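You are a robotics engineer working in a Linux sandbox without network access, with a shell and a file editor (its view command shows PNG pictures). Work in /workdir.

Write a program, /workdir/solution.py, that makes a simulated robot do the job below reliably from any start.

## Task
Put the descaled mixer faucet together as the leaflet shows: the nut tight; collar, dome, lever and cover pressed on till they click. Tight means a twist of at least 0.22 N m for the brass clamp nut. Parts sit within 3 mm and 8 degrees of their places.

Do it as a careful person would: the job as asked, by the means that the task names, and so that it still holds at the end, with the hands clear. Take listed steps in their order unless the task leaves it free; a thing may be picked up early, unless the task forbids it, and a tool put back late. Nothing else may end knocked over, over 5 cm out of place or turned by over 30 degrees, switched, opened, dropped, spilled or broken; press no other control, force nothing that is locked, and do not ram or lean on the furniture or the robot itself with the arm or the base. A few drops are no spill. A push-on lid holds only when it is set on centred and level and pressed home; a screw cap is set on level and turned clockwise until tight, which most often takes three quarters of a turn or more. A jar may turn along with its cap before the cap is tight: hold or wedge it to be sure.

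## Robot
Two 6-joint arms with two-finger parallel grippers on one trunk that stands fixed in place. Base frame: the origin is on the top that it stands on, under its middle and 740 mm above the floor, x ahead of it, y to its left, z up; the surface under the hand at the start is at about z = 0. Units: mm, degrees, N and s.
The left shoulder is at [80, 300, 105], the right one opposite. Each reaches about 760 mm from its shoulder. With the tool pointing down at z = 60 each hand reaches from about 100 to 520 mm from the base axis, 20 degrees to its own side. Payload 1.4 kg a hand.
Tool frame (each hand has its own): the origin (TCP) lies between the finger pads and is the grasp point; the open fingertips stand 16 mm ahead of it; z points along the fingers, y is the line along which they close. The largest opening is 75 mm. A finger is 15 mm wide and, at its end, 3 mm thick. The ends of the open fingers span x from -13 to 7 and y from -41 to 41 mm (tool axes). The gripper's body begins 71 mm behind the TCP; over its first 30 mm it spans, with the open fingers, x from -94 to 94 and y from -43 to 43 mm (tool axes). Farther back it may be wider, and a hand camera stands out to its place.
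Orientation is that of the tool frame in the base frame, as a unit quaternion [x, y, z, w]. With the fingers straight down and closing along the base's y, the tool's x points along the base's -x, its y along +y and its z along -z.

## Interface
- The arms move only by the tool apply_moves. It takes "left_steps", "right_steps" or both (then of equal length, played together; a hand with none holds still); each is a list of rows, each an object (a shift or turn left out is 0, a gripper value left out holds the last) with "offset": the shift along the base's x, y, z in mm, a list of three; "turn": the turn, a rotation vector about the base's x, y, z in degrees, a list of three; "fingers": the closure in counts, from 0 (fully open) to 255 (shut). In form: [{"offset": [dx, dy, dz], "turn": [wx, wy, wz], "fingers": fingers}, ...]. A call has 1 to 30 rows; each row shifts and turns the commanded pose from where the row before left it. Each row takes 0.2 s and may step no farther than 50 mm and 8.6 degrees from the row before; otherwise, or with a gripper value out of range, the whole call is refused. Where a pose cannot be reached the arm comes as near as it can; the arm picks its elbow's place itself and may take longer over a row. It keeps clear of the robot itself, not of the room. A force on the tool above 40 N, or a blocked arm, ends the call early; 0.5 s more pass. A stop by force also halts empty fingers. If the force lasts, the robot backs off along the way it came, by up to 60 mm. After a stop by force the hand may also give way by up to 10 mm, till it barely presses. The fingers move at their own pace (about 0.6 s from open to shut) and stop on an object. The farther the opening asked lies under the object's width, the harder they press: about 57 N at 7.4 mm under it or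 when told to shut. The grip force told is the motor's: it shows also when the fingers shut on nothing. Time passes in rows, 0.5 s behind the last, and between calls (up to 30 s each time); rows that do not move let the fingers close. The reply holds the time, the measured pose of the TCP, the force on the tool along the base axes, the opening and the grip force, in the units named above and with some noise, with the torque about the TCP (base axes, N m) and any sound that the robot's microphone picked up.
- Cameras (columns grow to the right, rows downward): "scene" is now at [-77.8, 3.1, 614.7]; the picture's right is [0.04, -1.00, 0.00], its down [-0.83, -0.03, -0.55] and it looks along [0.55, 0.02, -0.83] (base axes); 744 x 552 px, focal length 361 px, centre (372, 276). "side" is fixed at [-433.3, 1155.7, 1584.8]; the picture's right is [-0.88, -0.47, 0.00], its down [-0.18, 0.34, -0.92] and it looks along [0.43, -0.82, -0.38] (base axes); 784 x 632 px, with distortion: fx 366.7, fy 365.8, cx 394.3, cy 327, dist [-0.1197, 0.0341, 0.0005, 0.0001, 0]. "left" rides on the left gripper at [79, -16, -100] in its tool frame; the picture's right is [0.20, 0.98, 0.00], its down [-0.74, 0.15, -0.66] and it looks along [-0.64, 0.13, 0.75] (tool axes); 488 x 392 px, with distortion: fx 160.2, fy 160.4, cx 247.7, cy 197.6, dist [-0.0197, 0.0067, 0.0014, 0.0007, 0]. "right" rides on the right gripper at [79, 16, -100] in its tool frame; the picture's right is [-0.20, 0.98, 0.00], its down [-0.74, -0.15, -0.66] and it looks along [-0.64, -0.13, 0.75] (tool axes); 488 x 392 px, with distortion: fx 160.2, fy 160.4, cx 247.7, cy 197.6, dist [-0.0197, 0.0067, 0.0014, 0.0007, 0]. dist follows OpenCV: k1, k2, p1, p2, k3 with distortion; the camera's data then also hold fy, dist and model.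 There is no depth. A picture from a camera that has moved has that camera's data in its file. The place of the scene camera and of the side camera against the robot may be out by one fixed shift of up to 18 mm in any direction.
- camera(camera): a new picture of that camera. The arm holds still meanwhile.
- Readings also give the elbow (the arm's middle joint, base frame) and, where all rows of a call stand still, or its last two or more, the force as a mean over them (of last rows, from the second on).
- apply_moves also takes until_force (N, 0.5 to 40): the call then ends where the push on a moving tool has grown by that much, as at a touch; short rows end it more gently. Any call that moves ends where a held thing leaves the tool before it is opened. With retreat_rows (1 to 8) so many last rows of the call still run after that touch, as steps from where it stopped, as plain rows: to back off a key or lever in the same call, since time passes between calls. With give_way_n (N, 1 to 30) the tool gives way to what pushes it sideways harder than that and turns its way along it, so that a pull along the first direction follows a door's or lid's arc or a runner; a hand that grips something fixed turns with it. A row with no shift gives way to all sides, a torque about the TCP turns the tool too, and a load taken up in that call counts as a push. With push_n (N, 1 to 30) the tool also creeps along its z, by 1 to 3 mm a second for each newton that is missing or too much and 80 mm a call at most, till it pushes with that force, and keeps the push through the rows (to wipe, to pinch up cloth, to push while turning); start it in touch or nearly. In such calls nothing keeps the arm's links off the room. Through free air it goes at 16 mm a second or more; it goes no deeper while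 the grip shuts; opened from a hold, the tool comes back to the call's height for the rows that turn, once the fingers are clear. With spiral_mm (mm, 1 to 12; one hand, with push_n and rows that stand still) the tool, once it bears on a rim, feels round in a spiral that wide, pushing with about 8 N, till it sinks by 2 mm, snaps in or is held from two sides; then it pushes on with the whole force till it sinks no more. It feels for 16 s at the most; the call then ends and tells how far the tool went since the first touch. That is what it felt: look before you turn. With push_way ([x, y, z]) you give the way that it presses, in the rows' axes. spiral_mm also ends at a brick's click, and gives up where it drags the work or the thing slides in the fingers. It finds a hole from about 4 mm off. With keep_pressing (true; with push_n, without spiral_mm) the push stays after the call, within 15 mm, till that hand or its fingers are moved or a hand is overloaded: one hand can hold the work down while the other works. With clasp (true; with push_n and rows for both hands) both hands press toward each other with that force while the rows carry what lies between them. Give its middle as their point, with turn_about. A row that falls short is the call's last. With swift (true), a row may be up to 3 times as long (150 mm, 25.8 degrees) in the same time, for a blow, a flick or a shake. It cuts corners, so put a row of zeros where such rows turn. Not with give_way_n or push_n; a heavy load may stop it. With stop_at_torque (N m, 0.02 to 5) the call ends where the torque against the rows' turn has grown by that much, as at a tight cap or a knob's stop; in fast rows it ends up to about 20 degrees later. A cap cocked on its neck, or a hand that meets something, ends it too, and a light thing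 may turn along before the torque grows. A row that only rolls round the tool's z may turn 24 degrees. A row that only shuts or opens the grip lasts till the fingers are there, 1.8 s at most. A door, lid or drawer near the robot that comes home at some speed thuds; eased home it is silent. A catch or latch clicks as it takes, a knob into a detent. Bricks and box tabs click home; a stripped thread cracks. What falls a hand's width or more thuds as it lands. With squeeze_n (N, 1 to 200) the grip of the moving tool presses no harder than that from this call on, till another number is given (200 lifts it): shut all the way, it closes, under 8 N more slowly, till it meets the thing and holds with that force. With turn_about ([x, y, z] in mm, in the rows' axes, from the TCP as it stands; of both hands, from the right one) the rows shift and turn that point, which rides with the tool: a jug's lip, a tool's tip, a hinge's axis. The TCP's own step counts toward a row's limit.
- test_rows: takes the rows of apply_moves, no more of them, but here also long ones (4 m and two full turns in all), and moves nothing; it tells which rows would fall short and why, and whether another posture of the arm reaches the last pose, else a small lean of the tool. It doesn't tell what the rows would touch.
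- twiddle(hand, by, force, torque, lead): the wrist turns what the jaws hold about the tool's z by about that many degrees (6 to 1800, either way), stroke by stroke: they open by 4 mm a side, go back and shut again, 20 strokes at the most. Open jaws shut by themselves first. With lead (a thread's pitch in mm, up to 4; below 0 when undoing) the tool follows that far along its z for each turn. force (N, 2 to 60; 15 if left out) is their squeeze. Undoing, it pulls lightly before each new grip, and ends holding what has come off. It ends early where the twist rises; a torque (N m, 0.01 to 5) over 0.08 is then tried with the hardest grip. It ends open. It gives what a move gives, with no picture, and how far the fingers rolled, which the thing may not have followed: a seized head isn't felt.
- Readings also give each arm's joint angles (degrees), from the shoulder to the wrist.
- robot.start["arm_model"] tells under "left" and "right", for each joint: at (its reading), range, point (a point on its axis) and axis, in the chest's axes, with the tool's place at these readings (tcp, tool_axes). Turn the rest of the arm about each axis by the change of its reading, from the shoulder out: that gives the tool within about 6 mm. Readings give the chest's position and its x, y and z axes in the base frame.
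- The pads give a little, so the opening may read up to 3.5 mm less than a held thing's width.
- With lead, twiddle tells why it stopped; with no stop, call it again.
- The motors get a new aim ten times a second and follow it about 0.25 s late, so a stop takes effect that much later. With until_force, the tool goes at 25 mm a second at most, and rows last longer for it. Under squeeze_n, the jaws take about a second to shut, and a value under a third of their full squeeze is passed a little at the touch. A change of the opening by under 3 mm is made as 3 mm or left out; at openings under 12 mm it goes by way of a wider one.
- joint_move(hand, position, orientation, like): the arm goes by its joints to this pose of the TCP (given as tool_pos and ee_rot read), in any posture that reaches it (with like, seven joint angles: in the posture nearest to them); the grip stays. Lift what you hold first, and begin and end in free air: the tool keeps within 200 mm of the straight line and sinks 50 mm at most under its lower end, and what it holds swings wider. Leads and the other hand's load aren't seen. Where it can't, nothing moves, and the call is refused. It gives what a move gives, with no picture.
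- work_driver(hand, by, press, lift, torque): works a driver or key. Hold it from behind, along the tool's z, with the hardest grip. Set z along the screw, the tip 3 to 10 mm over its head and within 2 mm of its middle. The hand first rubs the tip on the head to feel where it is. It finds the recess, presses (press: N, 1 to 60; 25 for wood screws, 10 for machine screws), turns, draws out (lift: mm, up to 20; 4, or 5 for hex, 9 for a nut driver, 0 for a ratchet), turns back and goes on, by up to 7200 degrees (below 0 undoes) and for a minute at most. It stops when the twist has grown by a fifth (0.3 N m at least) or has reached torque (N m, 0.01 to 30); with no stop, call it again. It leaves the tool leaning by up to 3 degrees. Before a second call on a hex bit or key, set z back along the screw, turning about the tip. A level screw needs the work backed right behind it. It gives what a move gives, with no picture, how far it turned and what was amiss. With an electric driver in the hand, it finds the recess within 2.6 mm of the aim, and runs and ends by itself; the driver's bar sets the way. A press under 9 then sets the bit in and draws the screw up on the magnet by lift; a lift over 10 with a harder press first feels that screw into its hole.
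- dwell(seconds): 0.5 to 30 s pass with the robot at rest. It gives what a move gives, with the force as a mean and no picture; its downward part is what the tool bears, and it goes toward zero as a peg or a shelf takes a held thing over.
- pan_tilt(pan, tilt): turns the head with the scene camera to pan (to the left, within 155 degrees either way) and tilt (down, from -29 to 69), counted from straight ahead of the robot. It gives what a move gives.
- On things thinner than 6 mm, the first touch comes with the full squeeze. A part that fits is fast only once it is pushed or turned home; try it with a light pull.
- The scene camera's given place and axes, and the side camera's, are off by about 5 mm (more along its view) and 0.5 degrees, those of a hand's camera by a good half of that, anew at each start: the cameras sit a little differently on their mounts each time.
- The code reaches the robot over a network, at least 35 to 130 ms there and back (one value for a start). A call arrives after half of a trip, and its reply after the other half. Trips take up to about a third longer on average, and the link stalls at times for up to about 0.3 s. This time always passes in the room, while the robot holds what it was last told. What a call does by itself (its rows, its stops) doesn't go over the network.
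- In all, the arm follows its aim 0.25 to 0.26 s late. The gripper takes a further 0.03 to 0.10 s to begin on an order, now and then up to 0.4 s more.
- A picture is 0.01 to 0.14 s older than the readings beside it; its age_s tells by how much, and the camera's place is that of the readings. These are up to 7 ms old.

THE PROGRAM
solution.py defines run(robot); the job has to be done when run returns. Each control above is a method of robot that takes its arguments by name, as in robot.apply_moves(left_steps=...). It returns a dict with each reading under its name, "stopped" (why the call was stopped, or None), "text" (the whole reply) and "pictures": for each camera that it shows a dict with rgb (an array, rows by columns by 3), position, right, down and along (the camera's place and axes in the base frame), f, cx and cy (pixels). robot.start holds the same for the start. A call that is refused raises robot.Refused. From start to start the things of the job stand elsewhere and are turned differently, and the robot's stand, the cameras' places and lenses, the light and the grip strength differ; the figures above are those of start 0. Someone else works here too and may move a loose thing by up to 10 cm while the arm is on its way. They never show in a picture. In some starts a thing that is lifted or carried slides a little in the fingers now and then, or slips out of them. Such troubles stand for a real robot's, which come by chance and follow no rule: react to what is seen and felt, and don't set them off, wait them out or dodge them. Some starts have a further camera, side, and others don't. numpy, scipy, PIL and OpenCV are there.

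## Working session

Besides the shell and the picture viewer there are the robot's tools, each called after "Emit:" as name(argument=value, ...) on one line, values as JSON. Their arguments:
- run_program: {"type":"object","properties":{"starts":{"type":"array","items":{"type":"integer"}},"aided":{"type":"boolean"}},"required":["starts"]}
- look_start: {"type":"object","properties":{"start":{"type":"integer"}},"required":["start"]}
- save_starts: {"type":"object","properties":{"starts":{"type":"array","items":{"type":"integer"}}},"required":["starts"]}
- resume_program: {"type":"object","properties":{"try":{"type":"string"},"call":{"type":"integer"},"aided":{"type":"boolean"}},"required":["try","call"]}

Start 0 reads:
time: 0.0
left_tool_pos: [400.4, 292.0, 115.3]
left_ee_rot: [-0.003, 1.0, -0.01, 0.003]
left_ft_force: [-0.9, -0.3, 0.7]
left_moment: [-0.03, -0.01, -0.01]
left_opening: 75.0
left_grasp_force: 0.1
left_joint angles: [0.7, 24.9, 0.0, 76.3, 78.5, 88.9, 1.1]
left_elbow: [191.0, 298.1, 345.0]
right_tool_pos: [399.0, -292.4, 122.2]
right_ee_rot: [0.003, 1.0, 0.008, -0.006]
right_ft_force: [0.4, 0.3, 0.5]
right_moment: [0.01, -0.03, -0.01]
right_opening: 75.0
right_grasp_force: 0.0
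right_joint angles: [0.7, 25.6, 0.0, 73.8, 81.2, 89.1, 1.1]
right_elbow: [193.8, -298.0, 342.8]
chest position: [-0.0, -0.1, 105.1]
chest axes: [[1.0, 0.0, 0.0], [0.0, 1.0, 0.0], [0.0, 0.0, 1.0]]
head pan, tilt: [2.2, 56.6]
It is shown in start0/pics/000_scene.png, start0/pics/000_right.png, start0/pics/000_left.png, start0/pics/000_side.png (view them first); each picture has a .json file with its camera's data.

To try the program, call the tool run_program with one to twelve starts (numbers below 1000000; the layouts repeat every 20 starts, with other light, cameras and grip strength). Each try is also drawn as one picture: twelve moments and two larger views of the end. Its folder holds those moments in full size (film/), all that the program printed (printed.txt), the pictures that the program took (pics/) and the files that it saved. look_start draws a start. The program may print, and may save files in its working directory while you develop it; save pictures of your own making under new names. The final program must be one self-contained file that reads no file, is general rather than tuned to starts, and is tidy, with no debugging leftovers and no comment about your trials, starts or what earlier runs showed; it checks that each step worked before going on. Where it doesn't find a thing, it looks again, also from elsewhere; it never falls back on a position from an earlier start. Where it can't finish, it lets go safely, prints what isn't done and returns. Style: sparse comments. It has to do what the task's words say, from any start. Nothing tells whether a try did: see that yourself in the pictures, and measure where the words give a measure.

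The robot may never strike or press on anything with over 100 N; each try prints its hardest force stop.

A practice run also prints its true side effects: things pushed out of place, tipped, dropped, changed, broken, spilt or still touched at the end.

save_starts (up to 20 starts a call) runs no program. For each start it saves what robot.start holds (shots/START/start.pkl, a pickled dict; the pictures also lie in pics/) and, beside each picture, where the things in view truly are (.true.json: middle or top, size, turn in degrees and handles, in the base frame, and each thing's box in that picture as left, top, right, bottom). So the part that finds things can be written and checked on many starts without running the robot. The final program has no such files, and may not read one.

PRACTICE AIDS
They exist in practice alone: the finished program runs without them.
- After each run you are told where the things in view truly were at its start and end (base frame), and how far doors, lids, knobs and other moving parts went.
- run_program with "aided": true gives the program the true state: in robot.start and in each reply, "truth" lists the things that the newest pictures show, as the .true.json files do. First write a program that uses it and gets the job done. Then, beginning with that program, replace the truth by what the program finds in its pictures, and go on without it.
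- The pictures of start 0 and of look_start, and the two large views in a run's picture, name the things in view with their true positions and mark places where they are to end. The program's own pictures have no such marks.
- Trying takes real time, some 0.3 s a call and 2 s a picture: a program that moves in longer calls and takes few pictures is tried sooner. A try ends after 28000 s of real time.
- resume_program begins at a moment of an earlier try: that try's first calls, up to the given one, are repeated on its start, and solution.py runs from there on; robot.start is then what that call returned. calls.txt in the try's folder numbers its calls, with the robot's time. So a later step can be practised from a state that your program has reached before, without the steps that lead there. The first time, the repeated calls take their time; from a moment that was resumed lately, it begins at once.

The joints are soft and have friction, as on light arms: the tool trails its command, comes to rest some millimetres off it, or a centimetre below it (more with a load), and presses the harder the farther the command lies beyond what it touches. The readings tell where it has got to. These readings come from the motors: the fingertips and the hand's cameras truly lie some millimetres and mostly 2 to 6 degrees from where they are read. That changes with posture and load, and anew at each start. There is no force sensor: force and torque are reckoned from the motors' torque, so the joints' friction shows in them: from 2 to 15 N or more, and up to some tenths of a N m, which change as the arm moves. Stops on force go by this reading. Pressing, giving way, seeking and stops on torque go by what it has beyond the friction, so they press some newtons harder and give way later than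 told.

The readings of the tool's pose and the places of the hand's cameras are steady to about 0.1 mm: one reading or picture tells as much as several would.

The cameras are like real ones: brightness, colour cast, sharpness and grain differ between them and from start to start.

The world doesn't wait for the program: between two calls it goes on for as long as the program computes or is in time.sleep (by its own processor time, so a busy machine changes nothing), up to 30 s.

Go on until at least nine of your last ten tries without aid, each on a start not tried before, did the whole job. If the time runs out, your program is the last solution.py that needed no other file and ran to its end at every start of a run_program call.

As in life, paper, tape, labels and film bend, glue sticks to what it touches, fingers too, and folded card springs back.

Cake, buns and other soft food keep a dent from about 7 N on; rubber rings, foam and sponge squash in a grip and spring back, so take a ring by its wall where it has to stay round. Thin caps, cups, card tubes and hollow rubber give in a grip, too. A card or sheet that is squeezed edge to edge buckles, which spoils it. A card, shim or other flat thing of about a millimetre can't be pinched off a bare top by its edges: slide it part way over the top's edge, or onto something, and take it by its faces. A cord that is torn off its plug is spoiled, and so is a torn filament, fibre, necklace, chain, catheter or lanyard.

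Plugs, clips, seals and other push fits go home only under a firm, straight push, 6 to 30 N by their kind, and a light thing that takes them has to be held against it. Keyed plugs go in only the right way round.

```bash
cd /workdir; ls -laR . | head -50; cat start0/pics/*.json; nproc; python3 -c "import sys,cv2,scipy,numpy;print(sys.version,cv2.__version__,scipy.__version__,numpy.__version__)"
```

```text
.:
total 16
drwxr-xr-x  4 agent agent 4096 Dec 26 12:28 .
drwxr-xr-x 22 root  root  4096 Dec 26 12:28 ..
drwxr-xr-x  2 agent agent 4096 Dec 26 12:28 pics
drwxr-xr-x  3 agent agent 4096 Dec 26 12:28 start0

./pics:
total 8
drwxr-xr-x 2 agent agent 4096 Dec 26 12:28 .
drwxr-xr-x 4 agent agent 4096 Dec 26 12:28 ..

./start0:
total 12
drwxr-xr-x 3 agent agent 4096 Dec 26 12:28 .
drwxr-xr-x 4 agent agent 4096 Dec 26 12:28 ..
drwxr-xr-x 2 agent agent 4096 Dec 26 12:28 pics

./start0/pics:
total 1804
drwxr-xr-x 2 agent agent   4096 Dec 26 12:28 .
drwxr-xr-x 3 agent agent   4096 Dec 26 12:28 ..
-rw-r--r-- 1 agent agent    272 Jan  1  1970 000_left.json
-rw-r--r-- 1 agent agent 249166 Jan  1  1970 000_left.png
-rw-r--r-- 1 agent agent    273 Jan  1  1970 000_right.json
-rw-r--r-- 1 agent agent 233202 Jan  1  1970 000_right.png
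-rw-r--r-- 1 agent agent    192 Jan  1  1970 000_scene.json
-rw-r--r-- 1 agent agent 671934 Jan  1  1970 000_scene.png
-rw-r--r-- 1 agent agent    276 Jan  1  1970 000_side.json
-rw-r--r-- 1 agent agent 662249 Jan  1  1970 000_side.png
{"position": [320.6, 276.4, 216.1], "right": [-0.2099, 0.9775, -0.0183], "down": [0.7342, 0.17, 0.6573], "along": [0.6457, 0.1245, -0.7533], "f": 160.2, "cx": 247.7, "cy": 197.6, "fy": 160.4, "dist": [-0.0197, 0.0067, 0.0014, 0.0007, 0], "model": "radial", "age_s": 0.123}{"position": [321.6, -277.1, 224.0], "right": [0.2105, 0.9775, 0.0134], "down": [0.7451, -0.1694, 0.645], "along": [0.6328, -0.1257, -0.764], "f": 160.2, "cx": 247.7, "cy": 197.6, "fy": 160.4, "dist": [-0.0197, 0.0067, 0.0014, 0.0007, 0], "model": "radial", "age_s": 0.122}{"position": [-77.8, 3.1, 614.7], "right": [0.0383, -0.9993, 0.0], "down": [-0.8342, -0.032, -0.5505], "along": [0.5501, 0.0211, -0.8349], "f": 360.8, "cx": 372.0, "cy": 276.0, "age_s": 0.129}{"position": [-433.3, 1155.7, 1584.8], "right": [-0.8842, -0.4671, 0.0], "down": [-0.1782, 0.3374, -0.9243], "along": [0.4318, -0.8173, -0.3816], "f": 366.7, "cx": 394.3, "cy": 327.0, "fy": 365.8, "dist": [-0.1197, 0.0341, 0.0005, 0.0001, 0], "model": "radial", "age_s": 0.11}2
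3.13.15 (main, Aug  5 2026, 12:25:43) [GCC 15.3.0] 4.12.0 1.16.1 2.3.5
```

View /workdir/start0/pics/000_scene.png

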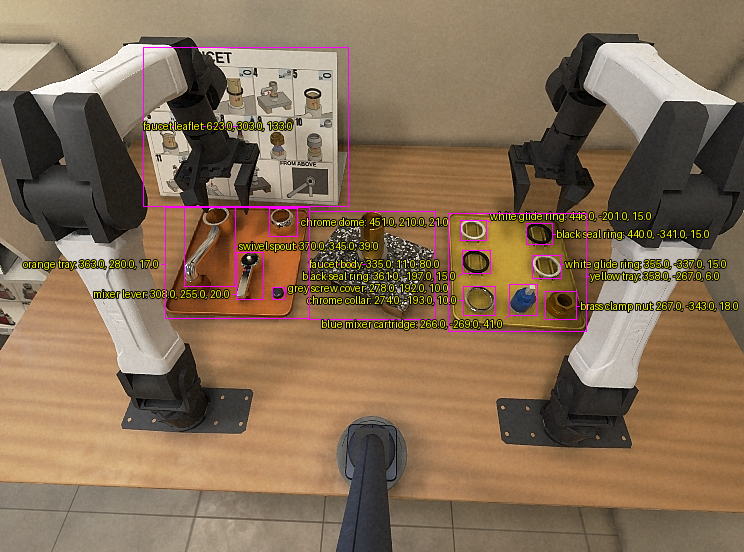

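View /workdir/start0/pics/000_right.png

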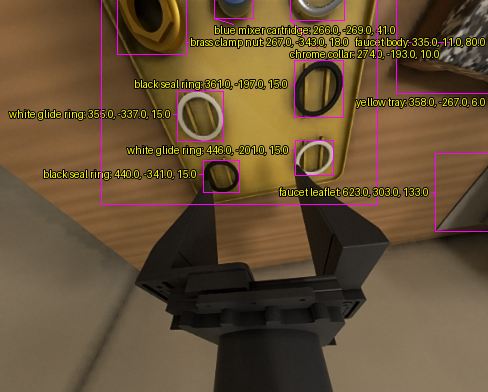

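View /workdir/start0/pics/000_left.png

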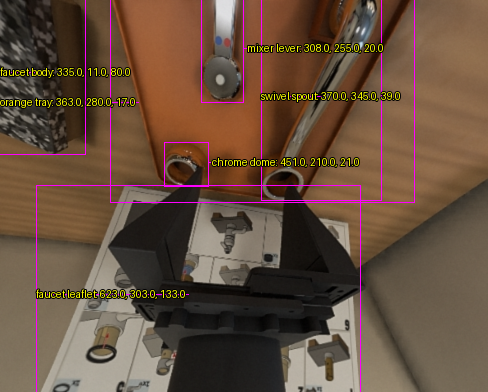

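View /workdir/start0/pics/000_side.png

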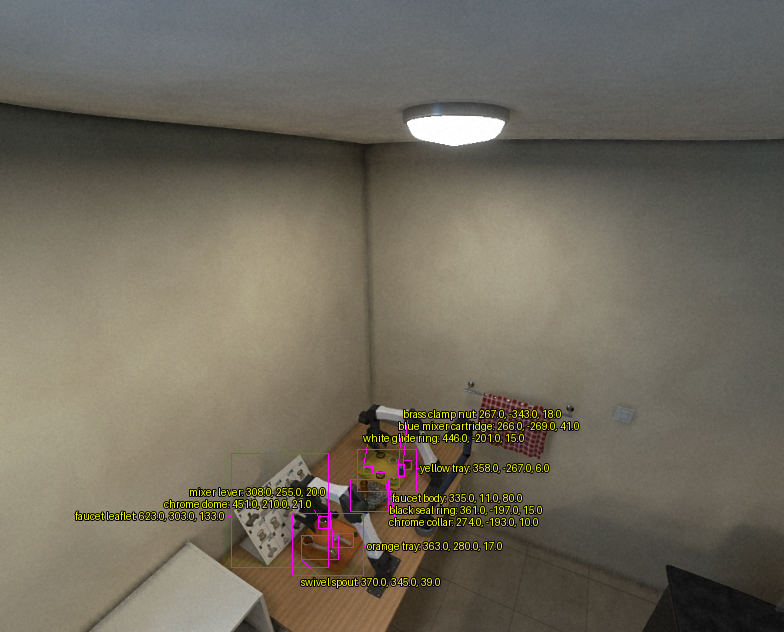

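Emit:
save_starts(starts=[0,1,2,3,4,5,6,7,8,9,10,11,12,13,14,15,16,17,18,19])

```text
shots/0: start.pkl, pics/000_scene.true.json, pics/000_right.true.json, pics/000_left.true.json, pics/000_side.true.json
shots/1: start.pkl, pics/000_scene.true.json, pics/000_right.true.json, pics/000_left.true.json, pics/000_side.true.json
shots/2: start.pkl, pics/000_scene.true.json, pics/000_right.true.json, pics/000_left.true.json, pics/000_side.true.json
shots/3: start.pkl, pics/000_scene.true.json, pics/000_right.true.json, pics/000_left.true.json, pics/000_side.true.json
shots/4: start.pkl, pics/000_scene.true.json, pics/000_right.true.json, pics/000_left.true.json, pics/000_side.true.json
shots/5: start.pkl, pics/000_scene.true.json, pics/000_right.true.json, pics/000_left.true.json, pics/000_side.true.json
shots/6: start.pkl, pics/000_scene.true.json, pics/000_right.true.json, pics/000_left.true.json, pics/000_side.true.json
shots/7: start.pkl, pics/000_scene.true.json, pics/000_right.true.json, pics/000_left.true.json, pics/000_side.true.json
shots/8: start.pkl, pics/000_scene.true.json, pics/000_right.true.json, pics/000_left.true.json, pics/000_side.true.json
shots/9: start.pkl, pics/000_scene.true.json, pics/000_right.true.json, pics/000_left.true.json, pics/000_side.true.json
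shots/10: start.pkl, pics/000_scene.true.json, pics/000_right.true.json, pics/000_left.true.json, pics/000_side.true.json
shots/11: start.pkl, pics/000_scene.true.json, pics/000_right.true.json, pics/000_left.true.json, pics/000_side.true.json
shots/12: start.pkl, pics/000_scene.true.json, pics/000_right.true.json, pics/000_left.true.json, pics/000_side.true.json
shots/13: start.pkl, pics/000_scene.true.json, pics/000_right.true.json, pics/000_left.true.json, pics/000_side.true.json
shots/14: start.pkl, pics/000_scene.true.json, pics/000_right.true.json, pics/000_left.true.json, pics/000_side.true.json
shots/15: start.pkl, pics/000_scene.true.json, pics/000_right.true.json, pics/000_left.true.json, pics/000_side.true.json
shots/16: start.pkl, pics/000_scene.true.json, pics/000_right.true.json, pics/000_left.true.json, pics/000_side.true.json
shots/17: start.pkl, pics/000_scene.true.json, pics/000_right.true.json, pics/000_left.true.json, pics/000_side.true.json
shots/18: start.pkl, pics/000_scene.true.json, pics/000_right.true.json, pics/000_left.true.json, pics/000_side.true.json
shots/19: start.pkl, pics/000_scene.true.json, pics/000_right.true.json, pics/000_left.true.json, pics/000_side.true.json
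```

```bash
cd /workdir; ls shots/0 shots/0/pics; cat shots/0/pics/000_scene.true.json; python3 -c "
import pickle,pprint
s=pickle.load(open('shots/0/start.pkl','rb'))
for k,v in s.items():
    if k=='pictures':
        for c,p in v.items(): print(c,{a:(b if a!='rgb' else b.shape) for a,b in p.items()})
    else: print(k,':',v)
"
```

```text
shots/0:
pics
start.pkl

shots/0/pics:
000_left.json
000_left.png
000_left.true.json
000_right.json
000_right.png
000_right.true.json
000_scene.json
000_scene.png
000_scene.true.json
000_side.json
000_side.png
000_side.true.json
{"time_s": 0.0, "things": [{"name": "faucet body", "centre": [335.0, 11.0, 80.0], "size": [200.0, 140.0, 159.0], "yaw": -115.0, "tilt": 0, "foot_top_z": [0.0, 159.0], "box": [309, 211, 435, 319]}, {"name": "white glide ring", "centre": [446.0, -201.0, 15.0], "size": [53.0, 53.0, 5.0], "yaw": -92.0, "tilt": 0, "foot_top_z": [12.0, 17.0], "box": [460, 220, 486, 240]}, {"name": "black seal ring", "centre": [440.0, -341.0, 15.0], "size": [53.0, 53.0, 5.0], "yaw": -92.0, "tilt": 0, "foot_top_z": [12.0, 17.0], "box": [526, 223, 552, 244]}, {"name": "swivel spout", "centre": [370.0, 345.0, 39.0], "size": [53.0, 194.0, 71.0], "yaw": -90.0, "tilt": 0, "foot_top_z": [4.0, 75.0], "box": [184, 206, 235, 286]}, {"name": "black seal ring", "centre": [361.0, -197.0, 15.0], "size": [53.0, 53.0, 5.0], "yaw": -92.0, "tilt": 0, "foot_top_z": [12.0, 17.0], "box": [462, 250, 490, 273]}, {"name": "white glide ring", "centre": [355.0, -337.0, 15.0], "size": [53.0, 53.0, 5.0], "yaw": -92.0, "tilt": 0, "foot_top_z": [12.0, 17.0], "box": [532, 255, 561, 278]}, {"name": "blue mixer cartridge", "centre": [266.0, -269.0, 41.0], "size": [35.0, 38.0, 73.0], "yaw": -2.0, "tilt": 0, "foot_top_z": [4.0, 77.0], "box": [509, 284, 537, 315]},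 {"name": "chrome collar", "centre": [274.0, -193.0, 10.0], "size": [55.0, 55.0, 12.0], "yaw": -92.0, "tilt": 0, "foot_top_z": [4.0, 16.0], "box": [463, 286, 495, 315]}, {"name": "brass clamp nut", "centre": [267.0, -343.0, 18.0], "size": [48.0, 48.0, 28.0], "yaw": -92.0, "tilt": 0, "foot_top_z": [4.0, 32.0], "box": [545, 291, 576, 319]}, {"name": "chrome dome", "centre": [451.0, 210.0, 21.0], "size": [55.0, 55.0, 34.0], "yaw": -90.0, "tilt": 0, "foot_top_z": [4.0, 38.0], "box": [269, 208, 297, 236]}, {"name": "mixer lever", "centre": [308.0, 255.0, 20.0], "size": [38.0, 104.0, 32.0], "yaw": -90.0, "tilt": 0, "foot_top_z": [4.0, 36.0], "box": [236, 252, 263, 299]}, {"name": "grey screw cover", "centre": [278.0, 192.0, 10.0], "size": [22.0, 22.0, 11.0], "yaw": -90.0, "tilt": 0, "foot_top_z": [4.0, 15.0], "box": [272, 287, 284, 299]}, {"name": "orange tray", "centre": [363.0, 280.0, 17.0], "size": [240.0, 270.0, 34.0], "yaw": -90.0, "tilt": 0, "foot_top_z": [0.0, 34.0], "box": [165, 207, 309, 318]}, {"name": "yellow tray", "centre": [358.0, -267.0, 6.0], "size": [240.0, 270.0, 12.0], "yaw": -92.0, "tilt": 0, "foot_top_z": [0.0, 12.0], "box": [448, 213, 586, 331]}, {"name": "faucet leaflet", "centre": [623.0, 303.0, 133.0], "size": [420.0, 193.0, 265.0], "yaw": -92.0, "tilt": 0, "foot_top_z": [0.0, 265.0], "box": [143, 47, 348, 206]}]}stopped : None
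text : time: 0.0
left_tool_pos: [400.4, 292.0, 115.3]
left_ee_rot: [-0.003, 1.0, -0.01, 0.003]
left_ft_force: [-0.9, -0.3, 0.7]
left_moment: [-0.03, -0.01, -0.01]
left_opening: 75.0
left_grasp_force: 0.1
left_joint angles: [0.7, 24.9, 0.0, 76.3, 78.5, 88.9, 1.1]
left_elbow: [191.0, 298.1, 345.0]
right_tool_pos: [399.0, -292.4, 122.2]
right_ee_rot: [0.003, 1.0, 0.008, -0.006]
right_ft_force: [0.4, 0.3, 0.5]
right_moment: [0.01, -0.03, -0.01]
right_opening: 75.0
right_grasp_force: 0.0
right_joint angles: [0.7, 25.6, 0.0, 73.8, 81.2, 89.1, 1.1]
right_elbow: [193.8, -298.0, 342.8]
chest position: [-0.0, -0.1, 105.1]
chest axes: [[1.0, 0.0, 0.0], [0.0, 1.0, 0.0], [0.0, 0.0, 1.0]]
head pan, tilt: [2.2, 56.6]
time : 0.0
left_tool_pos : [400.4, 292.0, 115.3]
left_ee_rot : [-0.003, 1.0, -0.01, 0.003]
left_ft_force : [-0.9, -0.3, 0.7]
left_moment : [-0.03, -0.01, -0.01]
left_opening : 75.0
left_grasp_force : 0.1
left_joint angles : [0.7, 24.9, 0.0, 76.3, 78.5, 88.9, 1.1]
left_elbow : [191.0, 298.1, 345.0]
right_tool_pos : [399.0, -292.4, 122.2]
right_ee_rot : [0.003, 1.0, 0.008, -0.006]
right_ft_force : [0.4, 0.3, 0.5]
right_moment : [0.01, -0.03, -0.01]
right_opening : 75.0
right_grasp_force : 0.0
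right_joint angles : [0.7, 25.6, 0.0, 73.8, 81.2, 89.1, 1.1]
right_elbow : [193.8, -298.0, 342.8]
chest position : [-0.0, -0.1, 105.1]
chest axes : [[1.0, 0.0, 0.0], [0.0, 1.0, 0.0], [0.0, 0.0, 1.0]]
head pan, tilt : [2.2, 56.6]
scene {'position': array([-77.8,   3.1, 614.7]), 'right': array([ 0.0383, -0.9993,  0.    ]), 'down': array([-0.8342, -0.032 , -0.5505]), 'along': array([ 0.5501,  0.0211, -0.8349]), 'f': 360.8, 'cx': 372.0, 'cy': 276.0, 'age_s': 0.129, 'rgb': (552, 744, 3)}
right {'position': array([ 321.6, -277.1,  224. ]), 'right': array([0.2105, 0.9775, 0.0134]), 'down': array([ 0.7451, -0.1694,  0.645 ]), 'along': array([ 0.6328, -0.1257, -0.764 ]), 'f': 160.2, 'cx': 247.7, 'cy': 197.6, 'fy': 160.4, 'dist': array([-0.0197,  0.0067,  0.0014,  0.0007,  0.    ]), 'model': 'radial', 'age_s': 0.122, 'rgb': (392, 488, 3)}
left {'position': array([320.6, 276.4, 216.1]), 'right': array([-0.2099,  0.9775, -0.0183]), 'down': array([0.7342, 0.17  , 0.6573]), 'along': array([ 0.6457,  0.1245, -0.7533]), 'f': 160.2, 'cx': 247.7, 'cy': 197.6, 'fy': 160.4, 'dist': array([-0.0197,  0.0067,  0.0014,  0.0007,  0.    ]), 'model': 'radial', 'age_s': 0.123, 'rgb': (392, 488, 3)}
side {'position': array([-433.3, 1155.7, 1584.8]), 'right': array([-0.8842, -0.4671,  0.    ]), 'down': array([-0.1782,  0.3374, -0.9243]), 'along': array([ 0.4318, -0.8173, -0.3816]), 'f': 366.7, 'cx': 394.3, 'cy': 327.0, 'fy': 365.8, 'dist': array([-1.197e-01,  3.410e-02,  5.000e-04,  1.000e-04,  0.000e+00]), 'model': 'radial', 'age_s': 0.11, 'rgb': (632, 784, 3)}
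arm_model : {'left': {'at': [0.7, 24.86, 0.0, 76.35, 78.47, 88.95, 1.11], 'range': [[-148.0, 173.0], [-88.0, 118.0], [0.0, 0.0], [2.0, 175.0], [-88.0, 88.0], [2.0, 178.0], [-118.0, 118.0]], 'point': [[60.0, 300.0, -40.9], [80.0, 299.7, 0.0], [80.0, 299.7, 0.0], [191.0, 298.4, 239.6], [443.0, 295.3, 250.8], [482.9, 294.8, 177.0], [443.6, 294.7, 141.5]], 'axis': [[0.0, 0.0, -1.0], [0.0122, 0.9999, 0.0], [0.0, 0.0, 0.0], [0.0122, 0.9999, 0.0], [0.0122, 0.9999, 0.0], [0.9999, -0.0122, 0.0057], [-0.0055, 0.0185, 0.9998]], 'slides': [False, False, False, False, False, False, False], 'tcp': [400.3, 291.9, 10.3], 'tool_axes': [[-1.0, -0.0072, -0.0053], [-0.0071, 0.9998, -0.0185], [0.0055, -0.0185, -0.9998]]}, 'right': {'at': [0.68, 25.64, 0.0, 73.81, 81.19, 89.09, 1.11], 'range': [[-148.0, 173.0], [-88.0, 118.0], [0.0, 0.0], [2.0, 175.0], [-88.0, 88.0], [2.0, 178.0], [-118.0, 118.0]], 'point': [[60.0, -300.0, -40.9], [80.0, -299.7, 0.0], [80.0, -299.7, 0.0], [194.2, -298.4, 238.0], [445.7, -295.4, 257.0], [484.4, -294.9, 182.6], [444.5, -294.9, 147.7]], 'axis': [[0.0, 0.0, 1.0], [-0.0119, 0.9999, 0.0], [0.0, 0.0, 0.0], [-0.0119, 0.9999, 0.0], [-0.0119, 0.9999, 0.0], [-0.9999, -0.0119, 0.0112], [-0.0114, 0.0157, -0.9998]], 'slides': [False, False, False, False, False, False, False], 'tcp': [399.0, -292.5, 17.2], 'tool_axes': [[-0.9999, 0.0075, 0.0115], [0.0077, 0.9998, 0.0156], [-0.0114, 0.0157, -0.9998]]}}
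```

```bash
cd /workdir; python3 -c "
import json,pickle
for i in range(20):
    t=json.load(open(f'shots/{i}/pics/000_scene.true.json'))
    s=pickle.load(open(f'shots/{i}/start.pkl','rb'))
    print(i,list(s['pictures']),s['left_tool_pos'],s['right_tool_pos'],s['head pan, tilt'],s['pictures']['scene']['position'],s['pictures']['scene']['f'],s['pictures']['left']['f'],s['pictures']['left']['rgb'].shape, s['pictures']['scene']['rgb'].shape)
    for x in sorted(t['things'],key=lambda a:a['name']): print('    ',x['name'],x['centre'],x['size'],x['yaw'],x['tilt'],x['foot_top_z'])
" | head -200
python3 -c "
from PIL import Image
for k in range(0,20,4):
    im=Image.new('RGB',(744*2,552*2))
    for j in range(4):
        im.paste(Image.open(f'/workdir/shots/{k+j}/pics/000_scene.png'),((j%2)*744,(j//2)*552))
    im.save(f'/tmp/m{k}.png')
"
```

```text
0 ['scene', 'right', 'left', 'side'] [400.4, 292.0, 115.3] [399.0, -292.4, 122.2] [2.2, 56.6] [-77.8   3.1 614.7] 360.8 160.2 (392, 488, 3) (552, 744, 3)
     black seal ring [440.0, -341.0, 15.0] [53.0, 53.0, 5.0] -92.0 0 [12.0, 17.0]
     black seal ring [361.0, -197.0, 15.0] [53.0, 53.0, 5.0] -92.0 0 [12.0, 17.0]
     blue mixer cartridge [266.0, -269.0, 41.0] [35.0, 38.0, 73.0] -2.0 0 [4.0, 77.0]
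     brass clamp nut [267.0, -343.0, 18.0] [48.0, 48.0, 28.0] -92.0 0 [4.0, 32.0]
     chrome collar [274.0, -193.0, 10.0] [55.0, 55.0, 12.0] -92.0 0 [4.0, 16.0]
     chrome dome [451.0, 210.0, 21.0] [55.0, 55.0, 34.0] -90.0 0 [4.0, 38.0]
     faucet body [335.0, 11.0, 80.0] [200.0, 140.0, 159.0] -115.0 0 [0.0, 159.0]
     faucet leaflet [623.0, 303.0, 133.0] [420.0, 193.0, 265.0] -92.0 0 [0.0, 265.0]
     grey screw cover [278.0, 192.0, 10.0] [22.0, 22.0, 11.0] -90.0 0 [4.0, 15.0]
     mixer lever [308.0, 255.0, 20.0] [38.0, 104.0, 32.0] -90.0 0 [4.0, 36.0]
     orange tray [363.0, 280.0, 17.0] [240.0, 270.0, 34.0] -90.0 0 [0.0, 34.0]
     swivel spout [370.0, 345.0, 39.0] [53.0, 194.0, 71.0] -90.0 0 [4.0, 75.0]
     white glide ring [446.0, -201.0, 15.0] [53.0, 53.0, 5.0] -92.0 0 [12.0, 17.0]
     white glide ring [355.0, -337.0, 15.0] [53.0, 53.0, 5.0] -92.0 0 [12.0, 17.0]
     yellow tray [358.0, -267.0, 6.0] [240.0, 270.0, 12.0] -92.0 0 [0.0, 12.0]Traceback (most recent call last):
  File "<string>", line 6, in <module>
    print(i,list(s['pictures']),s['left_tool_pos'],s['right_tool_pos'],s['head pan, tilt'],s['pictures']['scene']['position'],s['pictures']['scene']['f'],s['pictures']['left']['f'],s['pictures']['left']['rgb'].shape, s['pictures']['scene']['rgb'].shape)
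                                                                       ~^^^^^^^^^^^^^^^^^^
KeyError: 'head pan, tilt'
```

View /tmp/m0.png

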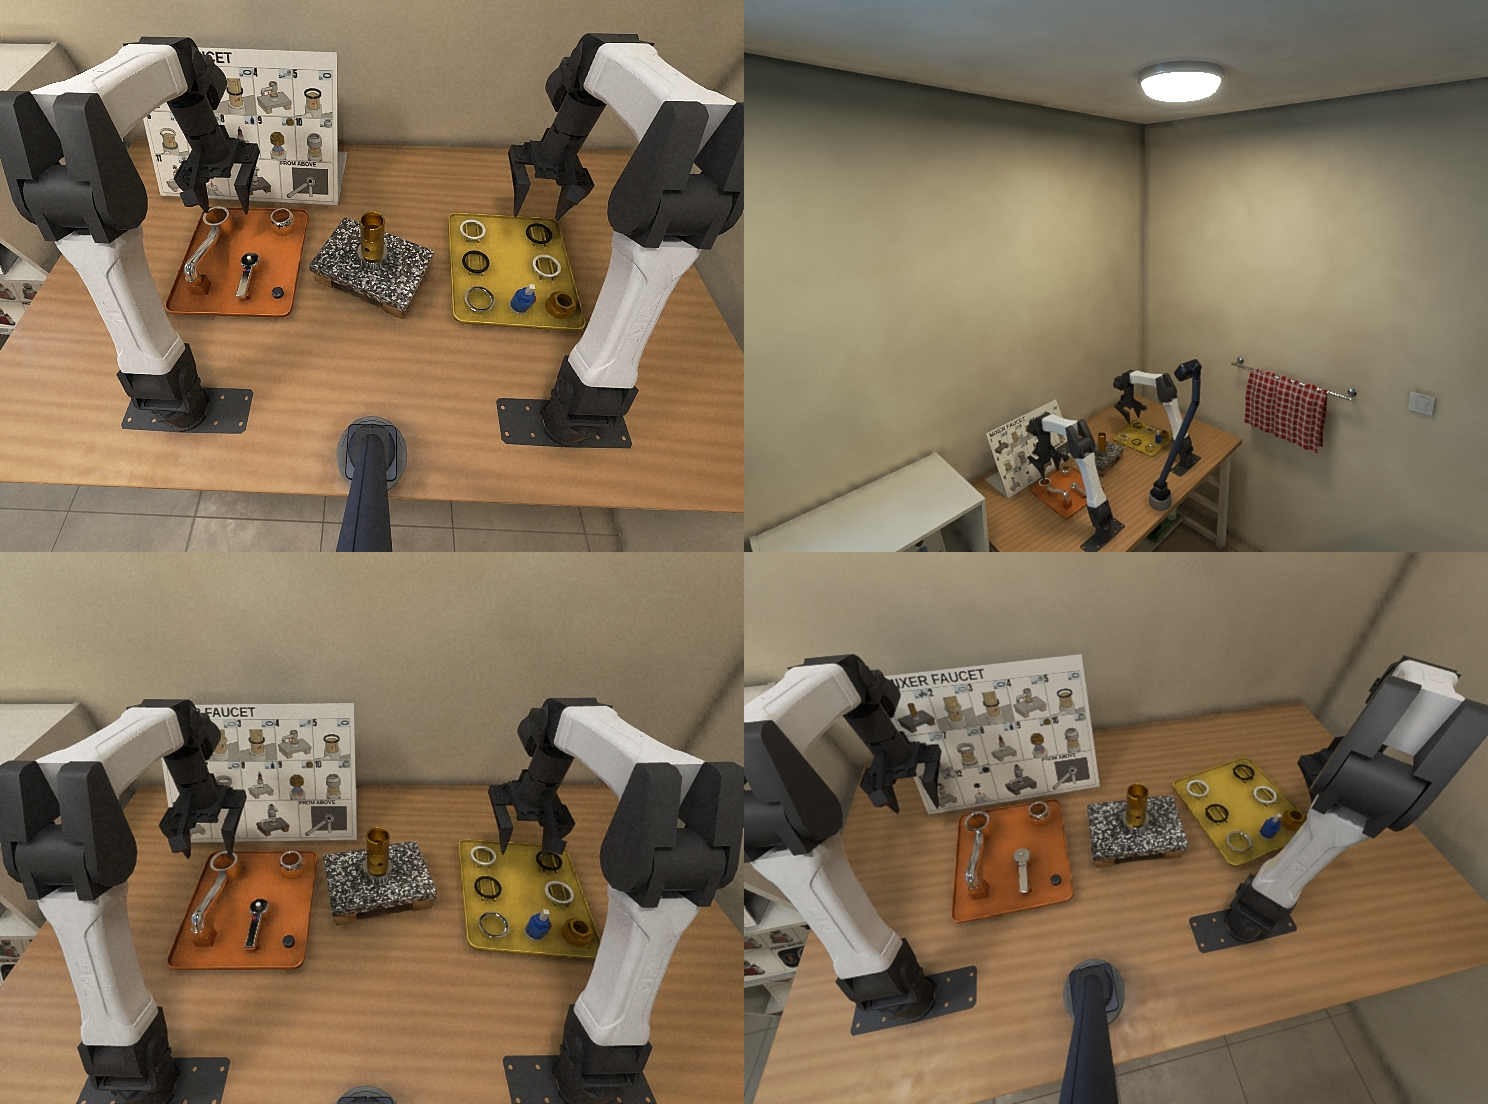

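```bash
cd /workdir; python3 -c "
import json,pickle
for i in range(20):
    t=json.load(open(f'shots/{i}/pics/000_scene.true.json'))
    s=pickle.load(open(f'shots/{i}/start.pkl','rb'))
    print(i,list(s['pictures']),s['left_tool_pos'],s['right_tool_pos'],s.get('head pan, tilt'),s['pictures']['scene']['position'],s['pictures']['scene']['f'],s['pictures']['left']['f'],s['pictures']['left']['rgb'].shape, s['pictures']['scene']['rgb'].shape, s['chest position'], s['pictures']['scene'].get('dist'))
"
python3 -c "
import json,pickle
for i in range(20):
    d={}
    for c in ['scene','left','right','side']:
        try: t=json.load(open(f'shots/{i}/pics/000_{c}.true.json'))
        except: continue
        for x in t['things']: d[(x['name'],tuple(x['centre']))]=x
    print(i,'; '.join(f\"{x['name'].replace('faucet ','').replace('chrome ','').replace(' ring','')} {[int(a) for a in x['centre']]} {int(x['yaw'])}\" for k,x in sorted(d.items())))
"

```

```text
0 ['scene', 'right', 'left', 'side'] [400.4, 292.0, 115.3] [399.0, -292.4, 122.2] [2.2, 56.6] [-77.8   3.1 614.7] 360.8 160.2 (392, 488, 3) (552, 744, 3) [-0.0, -0.1, 105.1] None
1 ['scene', 'right', 'left', 'side'] [397.6, 291.7, 116.6] [399.5, -293.4, 123.3] None [-936.9 1295.4 1367.8] 412.8 160.2 (392, 488, 3) (552, 744, 3) [-0.1, -0.1, 104.9] None
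2 ['scene', 'right', 'left', 'side'] [399.0, 292.1, 119.6] [399.8, -292.2, 125.5] [-0.9, 44.7] [-63.2  -1.6 633.3] 378.0 160.2 (392, 488, 3) (552, 744, 3) [0.1, 0.1, 105.1] None
3 ['scene', 'right', 'left', 'side'] [400.3, 291.7, 116.6] [204.0, -515.6, 122.3] [-12.8, 55.2] [-77.8 -18.7 616.7] 320.7 160.2 (392, 488, 3) (552, 744, 3) [-0.2, -0.0, 105.0] None
4 ['scene', 'right', 'left', 'side'] [399.8, 293.3, 115.8] [398.9, -292.3, 123.0] [-3.6, 52.4] [-72.3  -5.5 620.9] 380.5 160.2 (392, 488, 3) (552, 744, 3) [0.0, 0.1, 105.0] None
5 ['scene', 'right', 'left', 'side'] [396.7, 292.6, 117.8] [399.5, -292.6, 121.9] None [-1094.6  1870.6  1446.8] 525.9 160.2 (392, 488, 3) (552, 744, 3) [-0.1, 0.1, 104.9] None
6 ['scene', 'right', 'left', 'side'] [400.5, 293.3, 118.2] [399.3, -292.2, 124.1] None [-1373.5  1579.5  1525.4] 542.7 160.2 (392, 488, 3) (552, 744, 3) [-0.1, -0.0, 105.1] None
7 ['scene', 'right', 'left', 'side'] [399.4, 292.2, 115.7] [400.7, -293.7, 122.6] [-3.0, 55.8] [-76.8  -4.4 615.7] 364.6 160.2 (392, 488, 3) (552, 744, 3) [-0.1, 0.0, 105.1] None
8 ['scene', 'right', 'left', 'side'] [400.1, 291.6, 115.8] [398.4, -293.6, 123.1] None [-1126.7  2354.9  1586.5] 655.5 160.2 (392, 488, 3) (552, 744, 3) [-0.1, -0.1, 105.0] None
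9 ['scene', 'right', 'left', 'side'] [398.0, 292.2, 115.4] [399.4, -292.5, 123.0] None [-878.7  996.1 1157.9] 307.9 160.2 (392, 488, 3) (552, 744, 3) [0.0, 0.1, 105.0] None
10 ['scene', 'right', 'left', 'side'] [398.9, 291.5, 114.8] [399.4, -292.4, 122.1] None [-1213.5  1669.3  1383.8] 522.5 160.2 (392, 488, 3) (552, 744, 3) [-0.1, 0.2, 105.0] None
11 ['scene', 'right', 'left', 'side'] [400.5, 291.7, 109.1] [398.5, -292.5, 123.2] None [-553.  1475.7 1497.6] 414.1 160.2 (392, 488, 3) (552, 744, 3) [0.1, -0.1, 105.0] None
12 ['scene', 'right', 'left', 'side'] [399.2, 292.3, 116.5] [398.8, -292.6, 122.7] [7.5, 62.7] [-87.3   9.6 606.3] 286.6 160.2 (392, 488, 3) (552, 744, 3) [-0.1, 0.1, 105.1] None
13 ['scene', 'right', 'left', 'side'] [398.2, 291.2, 115.7] [398.6, -292.9, 122.6] [-8.5, 43.5] [-62.9 -14.5 635.3] 281.3 160.2 (392, 488, 3) (552, 744, 3) [0.0, 0.1, 105.0] None
14 ['scene', 'right', 'left', 'side'] [399.0, 293.3, 111.1] [399.8, -292.4, 122.1] [0.1, 52.0] [-7.160e+01  1.000e-01  6.215e+02] 337.3 160.2 (392, 488, 3) (552, 744, 3) [0.0, 0.1, 104.9] None
15 ['scene', 'right', 'left', 'side'] [398.0, 292.6, 117.1] [399.4, -293.3, 123.8] None [-588.3 1139.8 1296.7] 308.8 160.2 (392, 488, 3) (552, 744, 3) [0.3, -0.1, 104.9] None
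16 ['scene', 'right', 'left', 'side'] [398.7, 291.9, 115.8] [400.4, -293.3, 122.8] [6.6, 47.6] [-67.   10.7 628.4] 336.8 160.2 (392, 488, 3) (552, 744, 3) [-0.0, 0.0, 105.1] None
17 ['scene', 'right', 'left', 'side'] [400.6, 292.9, 115.7] [399.1, -292.8, 123.1] None [-1313.1  1481.   1444.4] 526.3 160.2 (392, 488, 3) (552, 744, 3) [-0.1, -0.0, 105.1] None
18 ['scene', 'right', 'left', 'side'] [398.5, 291.5, 111.5] [399.3, -293.5, 122.1] [7.2, 43.0] [-62.2  12.3 636.2] 296.5 160.2 (392, 488, 3) (552, 744, 3) [-0.2, 0.0, 105.0] None
19 ['scene', 'right', 'left', 'side'] [398.8, 292.6, 116.7] [209.7, -512.4, 122.5] None [-185.3 1267.6 1188. ] 306.9 160.2 (392, 488, 3) (552, 744, 3) [0.1, 0.0, 105.0] None
0 black seal [361, -197, 15] -92; black seal [440, -341, 15] -92; blue mixer cartridge [266, -269, 41] -2; brass clamp nut [267, -343, 18] -92; collar [274, -193, 10] -92; dome [451, 210, 21] -90; body [335, 11, 80] -115; leaflet [623, 303, 133] -92; grey screw cover [278, 192, 10] -90; mixer lever [308, 255, 20] -90; orange tray [363, 280, 17] -90; swivel spout [370, 345, 39] -90; white glide [355, -337, 15] -92; white glide [446, -201, 15] -92; yellow tray [358, -267, 6] -92
1 black seal [353, -261, 15] -84; black seal [453, -390, 15] -84; blue mixer cartridge [270, -347, 41] 6; brass clamp nut [282, -419, 18] -84; collar [267, -270, 10] -84; dome [451, 160, 21] -90; body [387, -27, 80] -80; leaflet [620, 235, 133] -89; label feeder [366, 500, -262] -90; mixer lever [308, 205, 20] -90; orange tray [363, 230, 17] -90; swivel spout [370, 295, 39] -90; white glide [369, -400, 15] -84; white glide [438, -251, 15] -84; yellow tray [361, -330, 6] -84
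2 black seal [393, -244, 15] -96; black seal [464, -392, 15] -96; blue mixer cartridge [294, -311, 41] -6; brass clamp nut [291, -385, 18] -96; collar [307, -236, 10] -96; dome [451, 160, 21] -90; body [400, -20, 80] -78; leaflet [630, 236, 133] -89; grey screw cover [278, 142, 10] -90; label feeder [366, 500, -262] -90; mixer lever [308, 205, 20] -90; orange tray [363, 230, 17] -90; swivel spout [370, 295, 39] -90; white glide [379, -384, 15] -96; white glide [478, -253, 15] -96; yellow tray [386, -314, 6] -96
3 black seal [317, -350, 15] -79; black seal [428, -470, 15] -79; blue mixer cartridge [242, -443, 41] 11; brass clamp nut [260, -515, 18] -79; collar [231, -367, 10] -79; dome [401, 60, 21] -90; body [302, -145, 80] -95; leaflet [565, 114, 133] -90; grey screw cover [228, 42, 10] -90; mixer lever [258, 105, 20] -90; orange tray [313, 130, 17] -90; swivel spout [320, 195, 39] -90; white glide [344, -487, 15] -79; white glide [400, -333, 15] -79; yellow tray [330, -419, 6] -79
4 address label [340, 500, -225] -90; black seal [362, -252, 15] -90; black seal [448, -392, 15] -90; blue mixer cartridge [270, -329, 41] 0; brass clamp nut [275, -403, 18] -90; collar [275, -253, 10] -90; dome [451, 160, 21] -90; body [357, -53, 80] -82; leaflet [618, 268, 133] -92; grey screw cover [278, 142, 10] -90; mixer lever [308, 205, 20] -90; orange tray [363, 230, 17] -90; swivel spout [370, 295, 39] -90; white glide [363, -392, 15] -90; white glide [447, -252, 15] -90; yellow tray [362, -322, 6] -90
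5 black seal [363, -295, 15] -90; blue mixer cartridge [187, -231, 41] 0; brass clamp nut [190, -305, 18] -90; collar [192, -155, 10] -90; dome [352, 258, 21] -90; body [301, 66, 80] -102; leaflet [531, 362, 133] -90; mixer lever [209, 303, 20] -90; orange tray [264, 328, 17] -90; swivel spout [272, 393, 39] -90; white glide [278, -295, 15] -90; white glide [364, -155, 15] -90; yellow tray [279, -225, 6] -90
6 black seal [305, -145, 15] -88; black seal [395, -282, 15] -88; blue mixer cartridge [215, -225, 41] 2; brass clamp nut [222, -298, 18] -88; collar [218, -148, 10] -88; dome [401, 260, 21] -90; body [318, 37, 80] -95; leaflet [586, 373, 133] -90; mixer lever [258, 305, 20] -90; orange tray [313, 330, 17] -90; swivel spout [320, 395, 39] -90; white glide [310, -285, 15] -88; white glide [389, -142, 15] -88; yellow tray [307, -215, 6] -88
7 address label [290, 500, -225] -90; black seal [331, -251, 15] -85; black seal [427, -384, 15] -85; blue mixer cartridge [246, -335, 41] 5; brass clamp nut [256, -408, 18] -85; collar [245, -258, 10] -85; dome [400, 162, 21] -91; body [286, -44, 80] -104; leaflet [563, 240, 133] -90; grey screw cover [227, 146, 10] -91; mixer lever [258, 209, 20] -91; orange tray [313, 233, 17] -91; swivel spout [321, 298, 39] -91; white glide [343, -391, 15] -85; white glide [416, -244, 15] -85; yellow tray [337, -321, 6] -85
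8 black seal [307, -161, 15] -82; black seal [410, -288, 15] -82; blue mixer cartridge [226, -249, 41] 8; brass clamp nut [240, -321, 18] -82; collar [220, -173, 10] -82; dome [401, 260, 21] -90; body [307, 65, 80] -69; leaflet [568, 336, 133] -91; mixer lever [258, 305, 20] -90; orange tray [313, 330, 17] -90; swivel spout [320, 395, 39] -90; white glide [326, -299, 15] -82; white glide [391, -149, 15] -82; yellow tray [316, -230, 6] -82
9 black seal [378, -210, 15] -98; black seal [443, -361, 15] -98; blue mixer cartridge [277, -273, 41] -8; brass clamp nut [270, -347, 18] -98; collar [292, -198, 10] -98; dome [451, 210, 21] -90; cream tray [405, 340, -294] -90; body [350, 3, 80] -114; leaflet [627, 306, 133] -89; mixer lever [308, 255, 20] -90; orange tray [363, 280, 17] -90; plum jam pot [357, 388, -261] -90; swivel spout [370, 345, 39] -90; white glide [359, -349, 15] -98; white glide [462, -222, 15] -98; yellow tray [369, -280, 6] -98
10 black seal [397, -210, 15] -94; black seal [472, -356, 15] -94; blue mixer cartridge [300, -280, 41] -4; brass clamp nut [299, -354, 18] -94; collar [310, -204, 10] -94; dome [451, 210, 21] -90; body [376, -4, 80] -85; leaflet [618, 279, 133] -92; mixer lever [308, 255, 20] -90; orange tray [363, 280, 17] -90; swivel spout [370, 345, 39] -90; white glide [387, -350, 15] -94; white glide [482, -216, 15] -94; yellow tray [392, -280, 6] -94
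11 black seal [353, -255, 15] -83; black seal [455, -384, 15] -83; blue mixer cartridge [271, -343, 41] 7; brass clamp nut [285, -415, 18] -83; collar [267, -267, 10] -83; dome [451, 160, 21] -90; body [347, -35, 80] -72; leaflet [616, 217, 133] -88; mixer lever [308, 205, 20] -90; orange tray [363, 230, 17] -90; swivel spout [370, 295, 39] -90; white glide [371, -394, 15] -83; white glide [437, -245, 15] -83; yellow tray [362, -325, 6] -83
12 black seal [329, -194, 15] -89; black seal [417, -332, 15] -89; blue mixer cartridge [239, -272, 41] 1; brass clamp nut [245, -345, 18] -89; collar [242, -195, 10] -89; dome [401, 210, 21] -90; body [354, -3, 80] -81; leaflet [562, 312, 133] -90; grey screw cover [228, 192, 10] -90; mixer lever [258, 255, 20] -90; orange tray [313, 280, 17] -90; swivel spout [320, 345, 39] -90; white glide [332, -334, 15] -89; white glide [414, -192, 15] -89; yellow tray [331, -264, 6] -89
13 address label [340, 550, -225] -90; black seal [362, -210, 15] -89; black seal [449, -348, 15] -89; blue mixer cartridge [271, -287, 41] 1; brass clamp nut [276, -361, 18] -89; collar [275, -211, 10] -89; dome [451, 210, 21] -90; body [377, 14, 80] -111; leaflet [610, 306, 133] -90; grey screw cover [278, 192, 10] -90; mixer lever [308, 255, 20] -90; orange tray [363, 280, 17] -90; swivel spout [370, 345, 39] -90; white glide [364, -350, 15] -89; white glide [447, -208, 15] -89; yellow tray [363, -280, 6] -89
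14 black seal [372, -209, 15] -98; black seal [437, -360, 15] -98; blue mixer cartridge [270, -272, 41] -8; brass clamp nut [264, -346, 18] -98; collar [286, -197, 10] -98; dome [454, 208, 21] -90; body [348, -3, 80] -107; leaflet [618, 277, 133] -91; grey screw cover [281, 190, 10] -90; mixer lever [311, 253, 20] -90; orange tray [366, 278, 17] -90; swivel spout [374, 343, 39] -90; white glide [352, -348, 15] -98; white glide [456, -221, 15] -98; yellow tray [362, -279, 6] -98
15 black seal [372, -266, 15] -99; black seal [434, -418, 15] -99; blue mixer cartridge [269, -327, 41] -9; brass clamp nut [261, -400, 18] -99; collar [286, -252, 10] -99; dome [452, 158, 21] -89; body [368, -43, 80] -71; leaflet [630, 247, 133] -91; mixer lever [308, 199, 20] -89; orange tray [362, 226, 17] -89; swivel spout [368, 291, 39] -89; white glide [350, -404, 15] -99; white glide [456, -279, 15] -99; yellow tray [361, -335, 6] -99
16 black seal [359, -193, 15] -80; black seal [467, -316, 15] -80; blue mixer cartridge [282, -283, 41] 10; brass clamp nut [298, -355, 18] -80; collar [274, -207, 10] -80; dome [451, 210, 21] -90; body [356, 11, 80] -81; leaflet [622, 287, 133] -93; grey screw cover [278, 192, 10] -90; mixer lever [308, 255, 20] -90; orange tray [363, 280, 17] -90; swivel spout [370, 345, 39] -90; white glide [383, -331, 15] -80; white glide [443, -178, 15] -80; yellow tray [371, -262, 6] -80
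17 black seal [367, -264, 15] -89; black seal [454, -402, 15] -89; blue mixer cartridge [276, -342, 41] 1; brass clamp nut [281, -415, 18] -89; collar [280, -265, 10] -89; dome [451, 160, 21] -90; body [361, -31, 80] -84; leaflet [625, 219, 133] -91; label feeder [366, 500, -262] -90; mixer lever [308, 205, 20] -90; orange tray [363, 230, 17] -90; swivel spout [370, 295, 39] -90; white glide [369, -404, 15] -89; white glide [451, -262, 15] -89; yellow tray [368, -334, 6] -89
18 address label [340, 550, -225] -90; black seal [369, -205, 15] -92; black seal [450, -347, 15] -92; blue mixer cartridge [275, -278, 41] -2; brass clamp nut [277, -352, 18] -92; collar [282, -202, 10] -92; dome [451, 210, 21] -90; body [378, 5, 80] -103; leaflet [629, 288, 133] -91; grey screw cover [278, 192, 10] -90; mixer lever [308, 255, 20] -90; orange tray [363, 280, 17] -90; swivel spout [370, 345, 39] -90; white glide [365, -345, 15] -92; white glide [454, -207, 15] -92; yellow tray [367, -275, 6] -92
19 black seal [331, -346, 15] -92; black seal [411, -489, 15] -92; blue mixer cartridge [237, -419, 41] -2; brass clamp nut [238, -493, 18] -92; collar [244, -343, 10] -92; dome [401, 60, 21] -90; body [320, -138, 80] -85; leaflet [573, 129, 133] -93; mixer lever [258, 105, 20] -90; orange tray [313, 130, 17] -90; swivel spout [320, 195, 39] -90; white glide [327, -486, 15] -92; white glide [416, -349, 15] -92; yellow tray [329, -416, 6] -92
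```

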